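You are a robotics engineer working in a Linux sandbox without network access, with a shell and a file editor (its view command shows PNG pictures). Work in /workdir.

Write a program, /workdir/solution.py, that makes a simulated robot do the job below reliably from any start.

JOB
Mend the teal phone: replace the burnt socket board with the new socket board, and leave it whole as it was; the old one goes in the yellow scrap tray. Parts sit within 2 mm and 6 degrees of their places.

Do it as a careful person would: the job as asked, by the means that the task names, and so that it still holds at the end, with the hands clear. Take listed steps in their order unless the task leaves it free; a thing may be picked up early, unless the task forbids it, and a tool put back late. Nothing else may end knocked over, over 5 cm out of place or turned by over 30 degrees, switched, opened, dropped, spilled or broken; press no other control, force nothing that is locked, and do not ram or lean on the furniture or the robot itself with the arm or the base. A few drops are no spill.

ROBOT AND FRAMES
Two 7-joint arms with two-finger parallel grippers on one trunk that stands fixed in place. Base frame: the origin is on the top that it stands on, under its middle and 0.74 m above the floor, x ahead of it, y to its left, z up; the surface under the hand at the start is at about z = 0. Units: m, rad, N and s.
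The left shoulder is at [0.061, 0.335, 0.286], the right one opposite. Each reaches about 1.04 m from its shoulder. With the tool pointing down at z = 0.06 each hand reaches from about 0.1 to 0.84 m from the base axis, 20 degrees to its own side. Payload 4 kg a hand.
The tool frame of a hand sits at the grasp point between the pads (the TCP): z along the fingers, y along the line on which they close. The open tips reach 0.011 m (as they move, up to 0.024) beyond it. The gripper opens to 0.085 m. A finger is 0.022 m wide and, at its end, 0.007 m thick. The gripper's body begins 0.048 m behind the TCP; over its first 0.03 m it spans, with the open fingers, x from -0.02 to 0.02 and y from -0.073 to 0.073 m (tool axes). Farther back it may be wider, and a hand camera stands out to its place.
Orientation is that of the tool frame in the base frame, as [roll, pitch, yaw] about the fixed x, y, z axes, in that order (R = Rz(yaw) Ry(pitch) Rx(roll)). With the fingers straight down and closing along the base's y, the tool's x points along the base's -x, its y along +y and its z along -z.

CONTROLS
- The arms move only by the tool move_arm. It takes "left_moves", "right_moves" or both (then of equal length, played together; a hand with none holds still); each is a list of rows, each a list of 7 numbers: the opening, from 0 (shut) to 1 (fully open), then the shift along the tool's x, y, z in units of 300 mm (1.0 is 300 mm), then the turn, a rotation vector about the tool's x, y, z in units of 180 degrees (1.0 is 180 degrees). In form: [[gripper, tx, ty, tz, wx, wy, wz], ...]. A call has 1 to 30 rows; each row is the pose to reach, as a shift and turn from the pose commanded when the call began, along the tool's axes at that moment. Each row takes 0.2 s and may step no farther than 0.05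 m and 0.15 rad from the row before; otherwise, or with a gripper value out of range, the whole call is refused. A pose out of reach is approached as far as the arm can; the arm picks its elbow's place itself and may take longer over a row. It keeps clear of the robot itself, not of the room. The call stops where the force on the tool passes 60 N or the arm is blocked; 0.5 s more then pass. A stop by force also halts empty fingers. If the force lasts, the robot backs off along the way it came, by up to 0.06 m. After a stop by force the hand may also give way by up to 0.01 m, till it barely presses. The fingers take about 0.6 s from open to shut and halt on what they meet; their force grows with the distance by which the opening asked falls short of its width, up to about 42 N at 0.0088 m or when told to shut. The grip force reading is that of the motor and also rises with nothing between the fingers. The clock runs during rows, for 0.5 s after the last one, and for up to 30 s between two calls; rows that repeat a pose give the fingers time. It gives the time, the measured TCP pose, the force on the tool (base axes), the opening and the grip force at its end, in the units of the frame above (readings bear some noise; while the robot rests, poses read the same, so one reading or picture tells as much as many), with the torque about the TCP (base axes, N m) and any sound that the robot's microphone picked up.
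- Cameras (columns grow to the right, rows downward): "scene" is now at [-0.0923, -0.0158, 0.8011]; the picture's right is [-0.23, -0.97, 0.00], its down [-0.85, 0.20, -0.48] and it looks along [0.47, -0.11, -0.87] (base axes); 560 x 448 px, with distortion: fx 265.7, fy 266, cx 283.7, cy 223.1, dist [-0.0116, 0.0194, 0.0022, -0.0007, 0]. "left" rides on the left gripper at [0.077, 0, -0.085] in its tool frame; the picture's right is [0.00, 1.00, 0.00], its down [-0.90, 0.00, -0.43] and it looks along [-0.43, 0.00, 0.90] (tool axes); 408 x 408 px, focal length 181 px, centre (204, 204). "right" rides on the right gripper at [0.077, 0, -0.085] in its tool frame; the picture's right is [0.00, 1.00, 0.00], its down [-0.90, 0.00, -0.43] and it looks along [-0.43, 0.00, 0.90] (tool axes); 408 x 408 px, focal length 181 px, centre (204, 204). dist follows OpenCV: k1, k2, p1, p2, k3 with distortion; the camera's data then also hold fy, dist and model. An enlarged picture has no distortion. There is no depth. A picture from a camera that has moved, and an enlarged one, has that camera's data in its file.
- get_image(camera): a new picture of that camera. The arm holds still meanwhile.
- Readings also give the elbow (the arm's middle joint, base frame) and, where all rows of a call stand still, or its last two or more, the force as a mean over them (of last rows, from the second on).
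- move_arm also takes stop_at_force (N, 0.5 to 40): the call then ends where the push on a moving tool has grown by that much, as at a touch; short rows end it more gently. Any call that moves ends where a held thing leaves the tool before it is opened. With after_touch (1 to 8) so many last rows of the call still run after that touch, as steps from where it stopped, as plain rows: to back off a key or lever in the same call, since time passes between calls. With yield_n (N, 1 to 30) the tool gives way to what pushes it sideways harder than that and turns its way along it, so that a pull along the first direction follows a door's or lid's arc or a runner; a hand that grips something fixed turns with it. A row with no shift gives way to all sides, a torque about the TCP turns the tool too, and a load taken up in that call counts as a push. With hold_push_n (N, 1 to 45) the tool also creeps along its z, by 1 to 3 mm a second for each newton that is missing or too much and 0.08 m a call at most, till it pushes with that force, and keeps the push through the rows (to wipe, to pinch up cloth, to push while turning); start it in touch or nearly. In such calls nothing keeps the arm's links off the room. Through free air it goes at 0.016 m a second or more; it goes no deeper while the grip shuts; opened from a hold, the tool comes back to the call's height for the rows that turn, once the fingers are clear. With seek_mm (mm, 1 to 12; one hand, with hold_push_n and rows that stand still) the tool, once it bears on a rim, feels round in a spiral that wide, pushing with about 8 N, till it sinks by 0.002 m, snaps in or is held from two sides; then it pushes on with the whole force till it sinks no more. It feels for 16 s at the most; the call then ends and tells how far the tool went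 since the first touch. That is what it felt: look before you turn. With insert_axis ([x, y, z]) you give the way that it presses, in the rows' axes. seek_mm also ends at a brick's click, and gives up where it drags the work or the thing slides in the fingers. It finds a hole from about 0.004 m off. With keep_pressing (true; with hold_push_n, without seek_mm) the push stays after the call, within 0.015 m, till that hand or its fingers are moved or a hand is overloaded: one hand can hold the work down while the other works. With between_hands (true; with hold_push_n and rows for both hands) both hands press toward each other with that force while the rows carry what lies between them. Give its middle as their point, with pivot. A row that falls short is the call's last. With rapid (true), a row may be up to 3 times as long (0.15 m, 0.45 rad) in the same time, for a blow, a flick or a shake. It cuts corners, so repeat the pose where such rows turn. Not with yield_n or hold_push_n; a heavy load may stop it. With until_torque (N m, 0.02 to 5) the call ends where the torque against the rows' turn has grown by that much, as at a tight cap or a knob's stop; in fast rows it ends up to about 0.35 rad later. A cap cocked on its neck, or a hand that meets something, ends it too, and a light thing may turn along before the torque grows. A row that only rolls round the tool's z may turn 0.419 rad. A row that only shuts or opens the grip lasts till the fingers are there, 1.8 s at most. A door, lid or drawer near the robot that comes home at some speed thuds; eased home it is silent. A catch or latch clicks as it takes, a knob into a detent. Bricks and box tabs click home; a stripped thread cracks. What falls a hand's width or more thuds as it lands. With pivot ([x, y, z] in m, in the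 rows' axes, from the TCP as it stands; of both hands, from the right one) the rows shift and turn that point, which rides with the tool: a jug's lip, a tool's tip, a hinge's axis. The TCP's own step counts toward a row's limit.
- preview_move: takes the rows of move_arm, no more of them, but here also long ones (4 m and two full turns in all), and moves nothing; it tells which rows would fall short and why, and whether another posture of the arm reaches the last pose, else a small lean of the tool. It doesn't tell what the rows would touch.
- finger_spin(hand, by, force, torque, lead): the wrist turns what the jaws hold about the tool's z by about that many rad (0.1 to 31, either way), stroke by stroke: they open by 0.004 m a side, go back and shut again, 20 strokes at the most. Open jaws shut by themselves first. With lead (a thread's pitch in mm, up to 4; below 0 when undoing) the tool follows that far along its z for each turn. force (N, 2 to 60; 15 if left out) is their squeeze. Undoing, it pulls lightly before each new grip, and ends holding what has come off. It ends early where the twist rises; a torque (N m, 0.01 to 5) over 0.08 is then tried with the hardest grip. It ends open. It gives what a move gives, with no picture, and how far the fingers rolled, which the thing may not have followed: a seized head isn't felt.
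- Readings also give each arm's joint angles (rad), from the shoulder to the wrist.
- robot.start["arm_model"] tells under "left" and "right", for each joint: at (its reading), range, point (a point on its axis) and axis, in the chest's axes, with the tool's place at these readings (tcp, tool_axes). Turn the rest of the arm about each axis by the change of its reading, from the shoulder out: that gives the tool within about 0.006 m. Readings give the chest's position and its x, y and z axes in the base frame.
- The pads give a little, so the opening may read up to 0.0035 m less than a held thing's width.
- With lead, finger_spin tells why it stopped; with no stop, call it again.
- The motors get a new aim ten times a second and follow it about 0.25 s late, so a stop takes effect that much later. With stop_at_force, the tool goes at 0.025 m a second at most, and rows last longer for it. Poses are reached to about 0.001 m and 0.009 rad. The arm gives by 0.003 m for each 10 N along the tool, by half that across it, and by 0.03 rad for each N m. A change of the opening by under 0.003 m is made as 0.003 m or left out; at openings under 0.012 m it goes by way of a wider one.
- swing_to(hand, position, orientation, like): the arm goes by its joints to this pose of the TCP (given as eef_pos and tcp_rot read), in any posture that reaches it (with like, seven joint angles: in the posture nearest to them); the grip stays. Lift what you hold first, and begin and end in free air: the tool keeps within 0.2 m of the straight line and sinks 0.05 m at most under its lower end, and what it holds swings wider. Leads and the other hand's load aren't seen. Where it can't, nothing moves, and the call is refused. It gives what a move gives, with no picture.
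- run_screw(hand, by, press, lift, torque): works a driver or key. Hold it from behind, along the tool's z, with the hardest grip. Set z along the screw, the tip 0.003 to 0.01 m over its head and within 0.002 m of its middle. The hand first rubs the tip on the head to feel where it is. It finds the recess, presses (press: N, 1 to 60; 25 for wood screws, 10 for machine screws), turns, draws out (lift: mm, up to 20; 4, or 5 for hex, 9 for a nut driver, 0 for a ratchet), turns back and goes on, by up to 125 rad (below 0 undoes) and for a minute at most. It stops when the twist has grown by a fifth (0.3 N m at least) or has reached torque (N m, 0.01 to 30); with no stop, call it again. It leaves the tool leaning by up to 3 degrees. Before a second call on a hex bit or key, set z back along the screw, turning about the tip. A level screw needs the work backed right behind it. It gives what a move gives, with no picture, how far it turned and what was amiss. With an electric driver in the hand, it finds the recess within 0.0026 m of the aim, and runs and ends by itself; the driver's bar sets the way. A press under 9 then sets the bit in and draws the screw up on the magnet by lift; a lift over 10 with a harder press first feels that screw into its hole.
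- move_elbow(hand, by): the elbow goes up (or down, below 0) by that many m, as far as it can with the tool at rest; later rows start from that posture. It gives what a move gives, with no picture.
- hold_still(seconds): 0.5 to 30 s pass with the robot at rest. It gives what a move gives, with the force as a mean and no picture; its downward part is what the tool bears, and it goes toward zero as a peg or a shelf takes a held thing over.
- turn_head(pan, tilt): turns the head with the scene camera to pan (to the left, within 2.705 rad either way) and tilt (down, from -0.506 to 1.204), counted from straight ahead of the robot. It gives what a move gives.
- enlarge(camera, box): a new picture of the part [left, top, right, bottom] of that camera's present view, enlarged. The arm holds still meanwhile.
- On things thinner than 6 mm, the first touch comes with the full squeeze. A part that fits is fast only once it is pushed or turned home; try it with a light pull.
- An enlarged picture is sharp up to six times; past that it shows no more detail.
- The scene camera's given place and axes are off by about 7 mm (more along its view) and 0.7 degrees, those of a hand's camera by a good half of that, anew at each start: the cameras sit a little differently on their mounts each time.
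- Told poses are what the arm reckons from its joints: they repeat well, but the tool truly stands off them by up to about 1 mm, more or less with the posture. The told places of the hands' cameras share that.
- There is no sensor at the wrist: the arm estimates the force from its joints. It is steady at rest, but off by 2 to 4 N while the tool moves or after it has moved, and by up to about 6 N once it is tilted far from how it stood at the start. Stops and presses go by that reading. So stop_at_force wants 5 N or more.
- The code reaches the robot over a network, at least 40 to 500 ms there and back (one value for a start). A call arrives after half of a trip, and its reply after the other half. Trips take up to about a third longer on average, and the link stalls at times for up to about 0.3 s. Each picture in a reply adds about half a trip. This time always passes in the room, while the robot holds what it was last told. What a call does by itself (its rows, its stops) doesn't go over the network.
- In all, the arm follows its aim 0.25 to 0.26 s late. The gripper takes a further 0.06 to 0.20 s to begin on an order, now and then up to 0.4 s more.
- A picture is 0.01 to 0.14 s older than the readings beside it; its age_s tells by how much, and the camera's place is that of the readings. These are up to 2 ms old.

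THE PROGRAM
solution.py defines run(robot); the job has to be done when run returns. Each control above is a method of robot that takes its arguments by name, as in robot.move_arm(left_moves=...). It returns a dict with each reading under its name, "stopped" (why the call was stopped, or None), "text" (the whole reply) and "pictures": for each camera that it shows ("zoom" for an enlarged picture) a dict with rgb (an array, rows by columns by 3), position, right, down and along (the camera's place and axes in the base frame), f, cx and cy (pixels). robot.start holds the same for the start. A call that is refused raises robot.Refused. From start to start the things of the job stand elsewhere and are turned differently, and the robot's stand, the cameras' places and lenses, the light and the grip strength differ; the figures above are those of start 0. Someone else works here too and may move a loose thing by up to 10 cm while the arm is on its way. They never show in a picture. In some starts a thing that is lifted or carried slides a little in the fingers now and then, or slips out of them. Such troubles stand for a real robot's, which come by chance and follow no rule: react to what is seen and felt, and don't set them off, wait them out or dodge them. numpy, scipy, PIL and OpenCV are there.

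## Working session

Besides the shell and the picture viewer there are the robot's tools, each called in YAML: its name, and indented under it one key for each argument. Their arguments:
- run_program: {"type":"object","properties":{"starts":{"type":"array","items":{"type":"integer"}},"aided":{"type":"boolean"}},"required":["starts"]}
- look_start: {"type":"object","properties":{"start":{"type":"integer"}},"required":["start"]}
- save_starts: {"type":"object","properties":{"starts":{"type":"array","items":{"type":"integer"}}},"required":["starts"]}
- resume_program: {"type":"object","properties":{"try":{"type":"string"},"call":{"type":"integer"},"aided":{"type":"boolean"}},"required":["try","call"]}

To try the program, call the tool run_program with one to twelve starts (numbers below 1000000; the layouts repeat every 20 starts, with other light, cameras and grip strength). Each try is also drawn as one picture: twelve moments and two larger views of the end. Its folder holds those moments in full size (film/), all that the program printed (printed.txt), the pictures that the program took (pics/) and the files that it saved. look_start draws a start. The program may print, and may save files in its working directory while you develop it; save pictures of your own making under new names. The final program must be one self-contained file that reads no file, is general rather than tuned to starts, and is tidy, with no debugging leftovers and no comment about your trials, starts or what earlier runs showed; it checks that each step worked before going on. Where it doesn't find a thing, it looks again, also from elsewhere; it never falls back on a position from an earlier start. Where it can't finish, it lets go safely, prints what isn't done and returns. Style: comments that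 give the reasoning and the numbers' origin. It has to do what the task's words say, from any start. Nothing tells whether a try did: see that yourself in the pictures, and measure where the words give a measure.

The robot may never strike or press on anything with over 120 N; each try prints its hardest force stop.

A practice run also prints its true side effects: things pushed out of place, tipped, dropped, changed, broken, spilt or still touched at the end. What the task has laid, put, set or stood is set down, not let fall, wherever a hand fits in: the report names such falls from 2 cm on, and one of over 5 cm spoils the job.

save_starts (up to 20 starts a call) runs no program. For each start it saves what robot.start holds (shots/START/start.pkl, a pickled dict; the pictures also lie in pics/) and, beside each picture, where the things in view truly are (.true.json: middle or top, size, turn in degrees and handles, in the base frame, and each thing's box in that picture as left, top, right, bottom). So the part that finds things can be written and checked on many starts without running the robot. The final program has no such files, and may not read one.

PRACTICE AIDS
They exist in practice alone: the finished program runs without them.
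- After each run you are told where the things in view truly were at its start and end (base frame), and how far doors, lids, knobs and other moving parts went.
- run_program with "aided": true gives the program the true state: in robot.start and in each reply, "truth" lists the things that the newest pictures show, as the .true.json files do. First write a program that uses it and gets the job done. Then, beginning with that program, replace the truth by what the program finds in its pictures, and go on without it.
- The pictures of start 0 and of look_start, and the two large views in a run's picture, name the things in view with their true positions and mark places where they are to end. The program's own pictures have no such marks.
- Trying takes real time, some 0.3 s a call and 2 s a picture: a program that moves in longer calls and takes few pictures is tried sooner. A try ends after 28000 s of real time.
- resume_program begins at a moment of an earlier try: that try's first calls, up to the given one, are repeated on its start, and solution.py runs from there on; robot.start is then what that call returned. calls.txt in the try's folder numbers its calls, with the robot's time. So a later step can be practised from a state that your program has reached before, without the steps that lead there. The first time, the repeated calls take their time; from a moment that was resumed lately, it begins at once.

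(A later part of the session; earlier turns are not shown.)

View /tmp/mA.png

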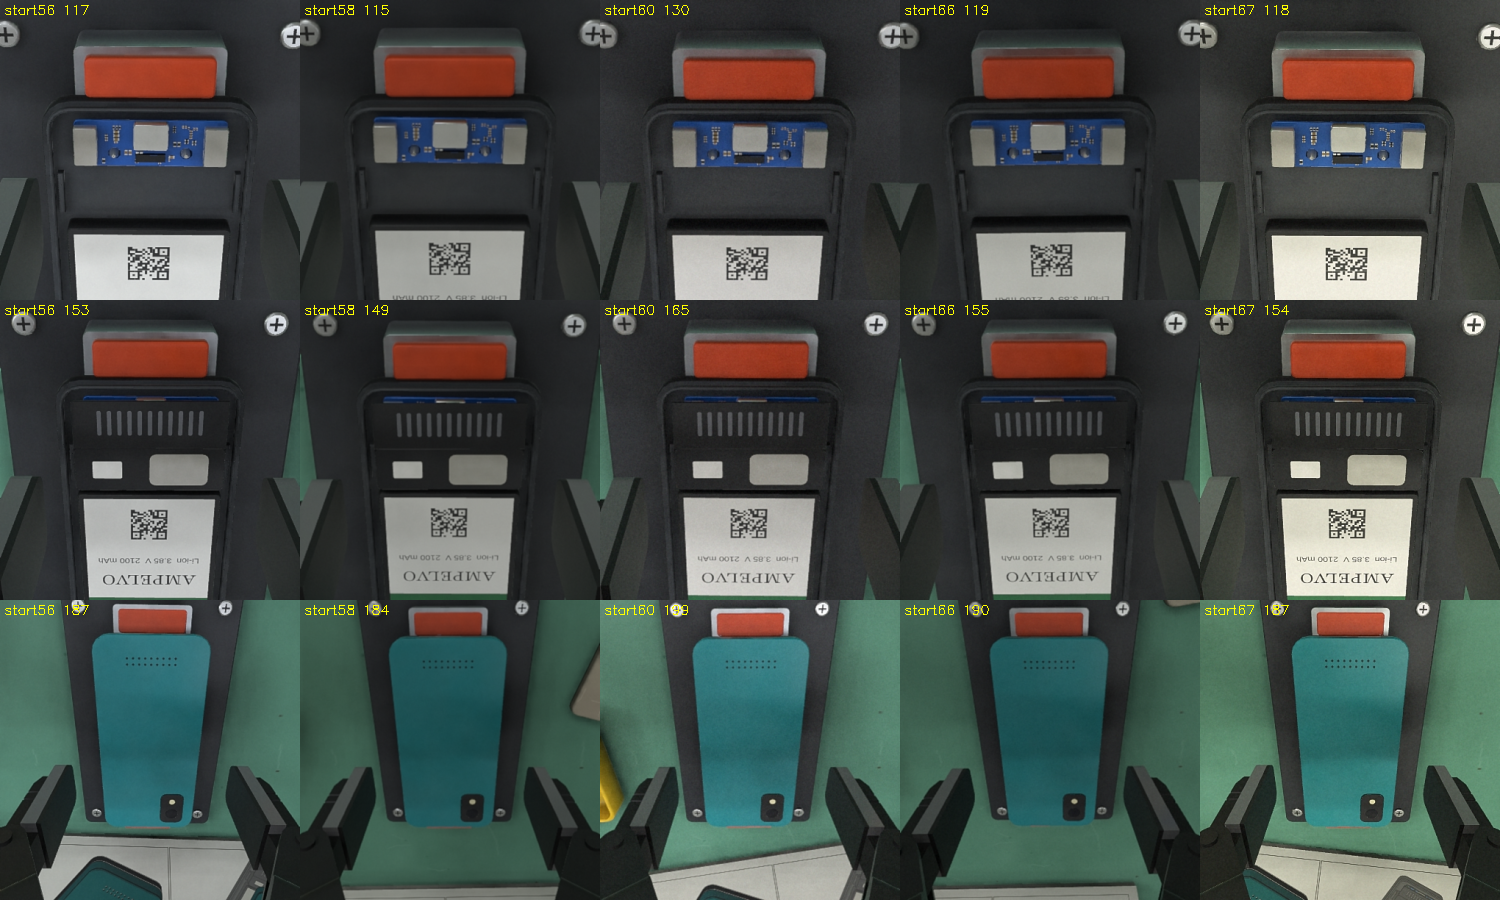

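View /tmp/m63.png

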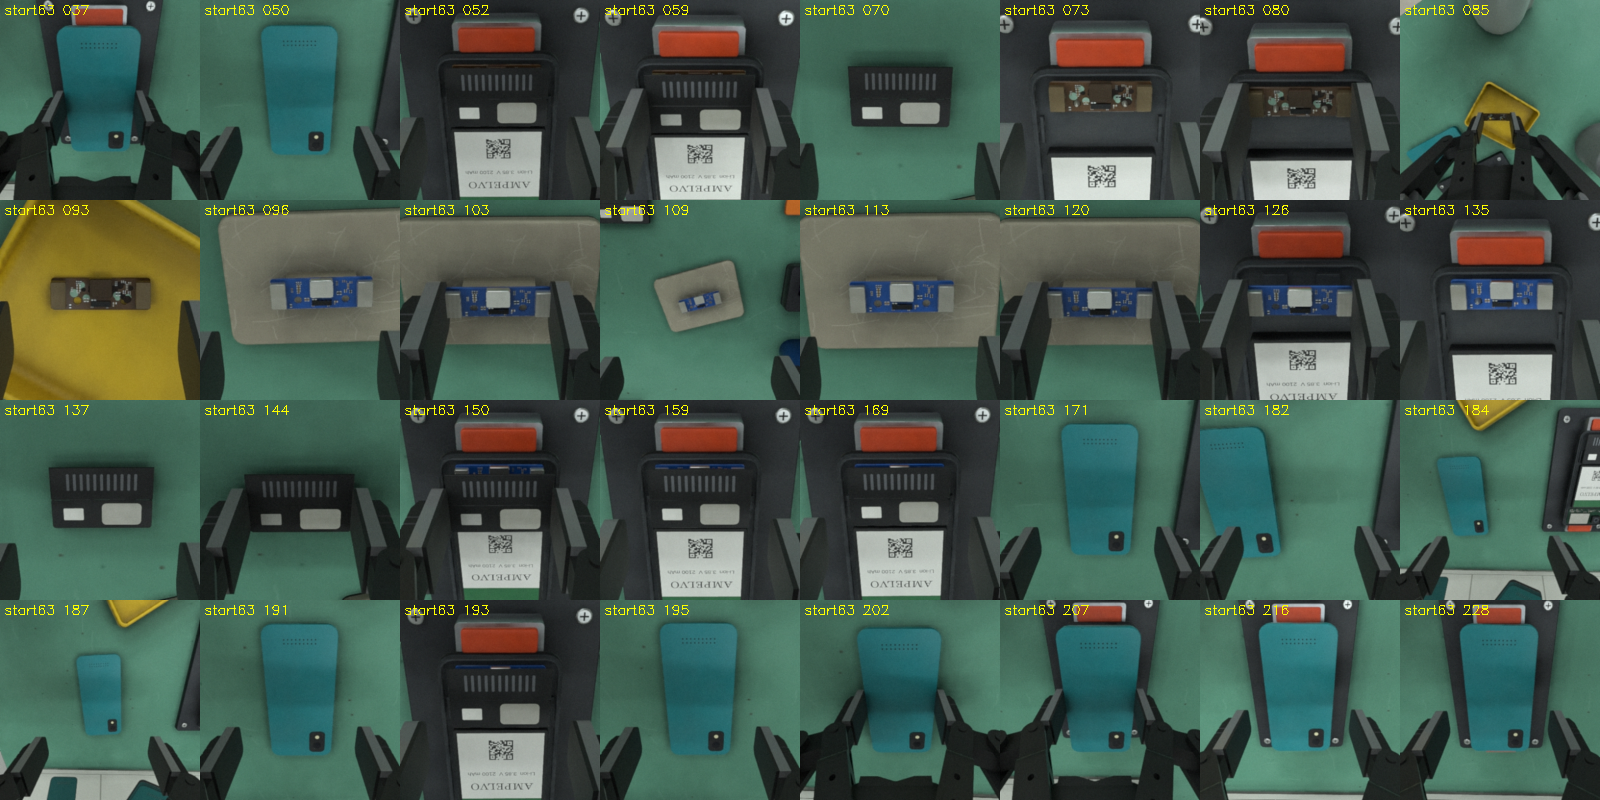

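View /tmp/m60.png

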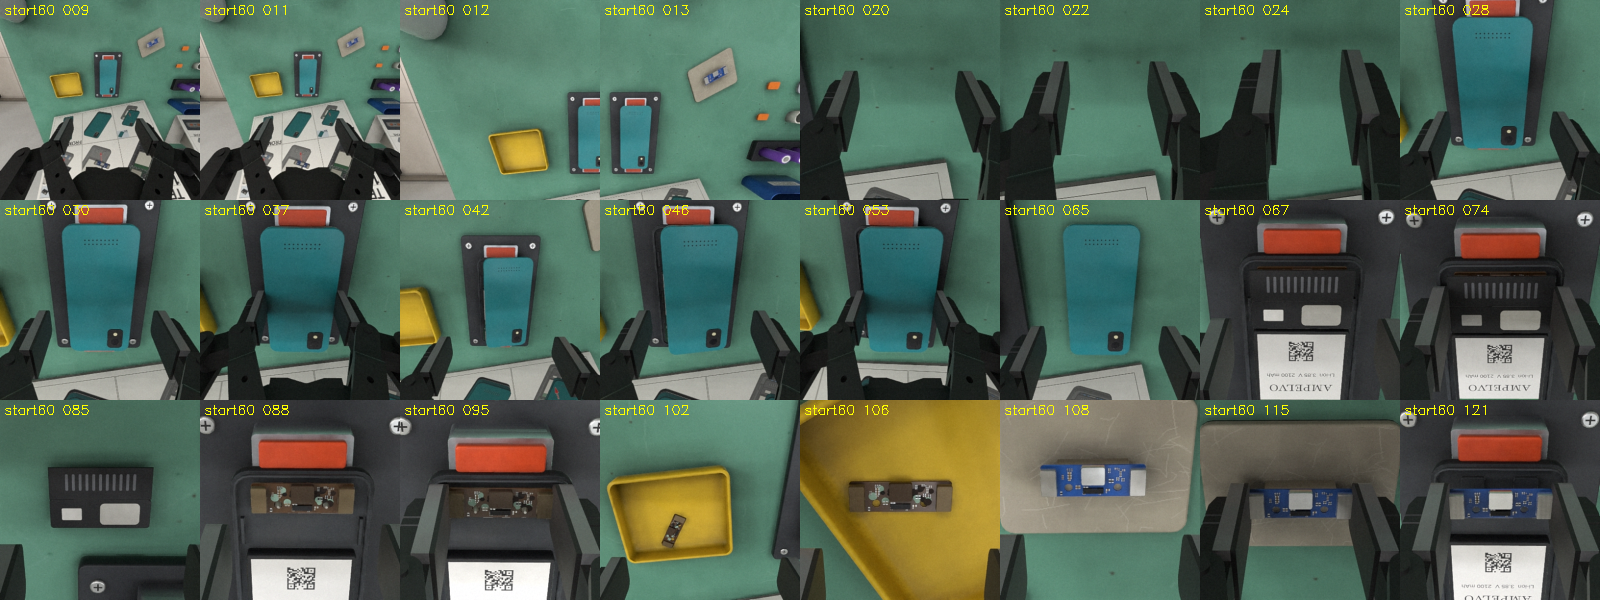

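View /tmp/m51.png

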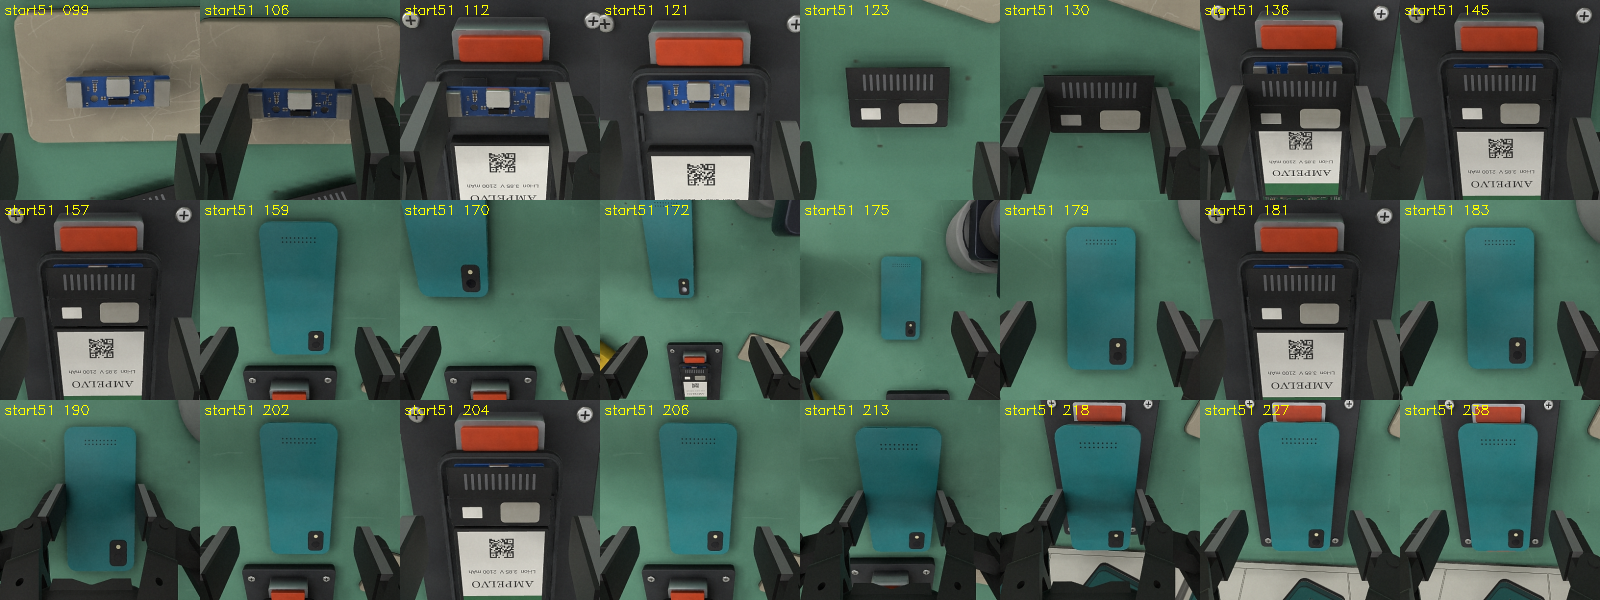

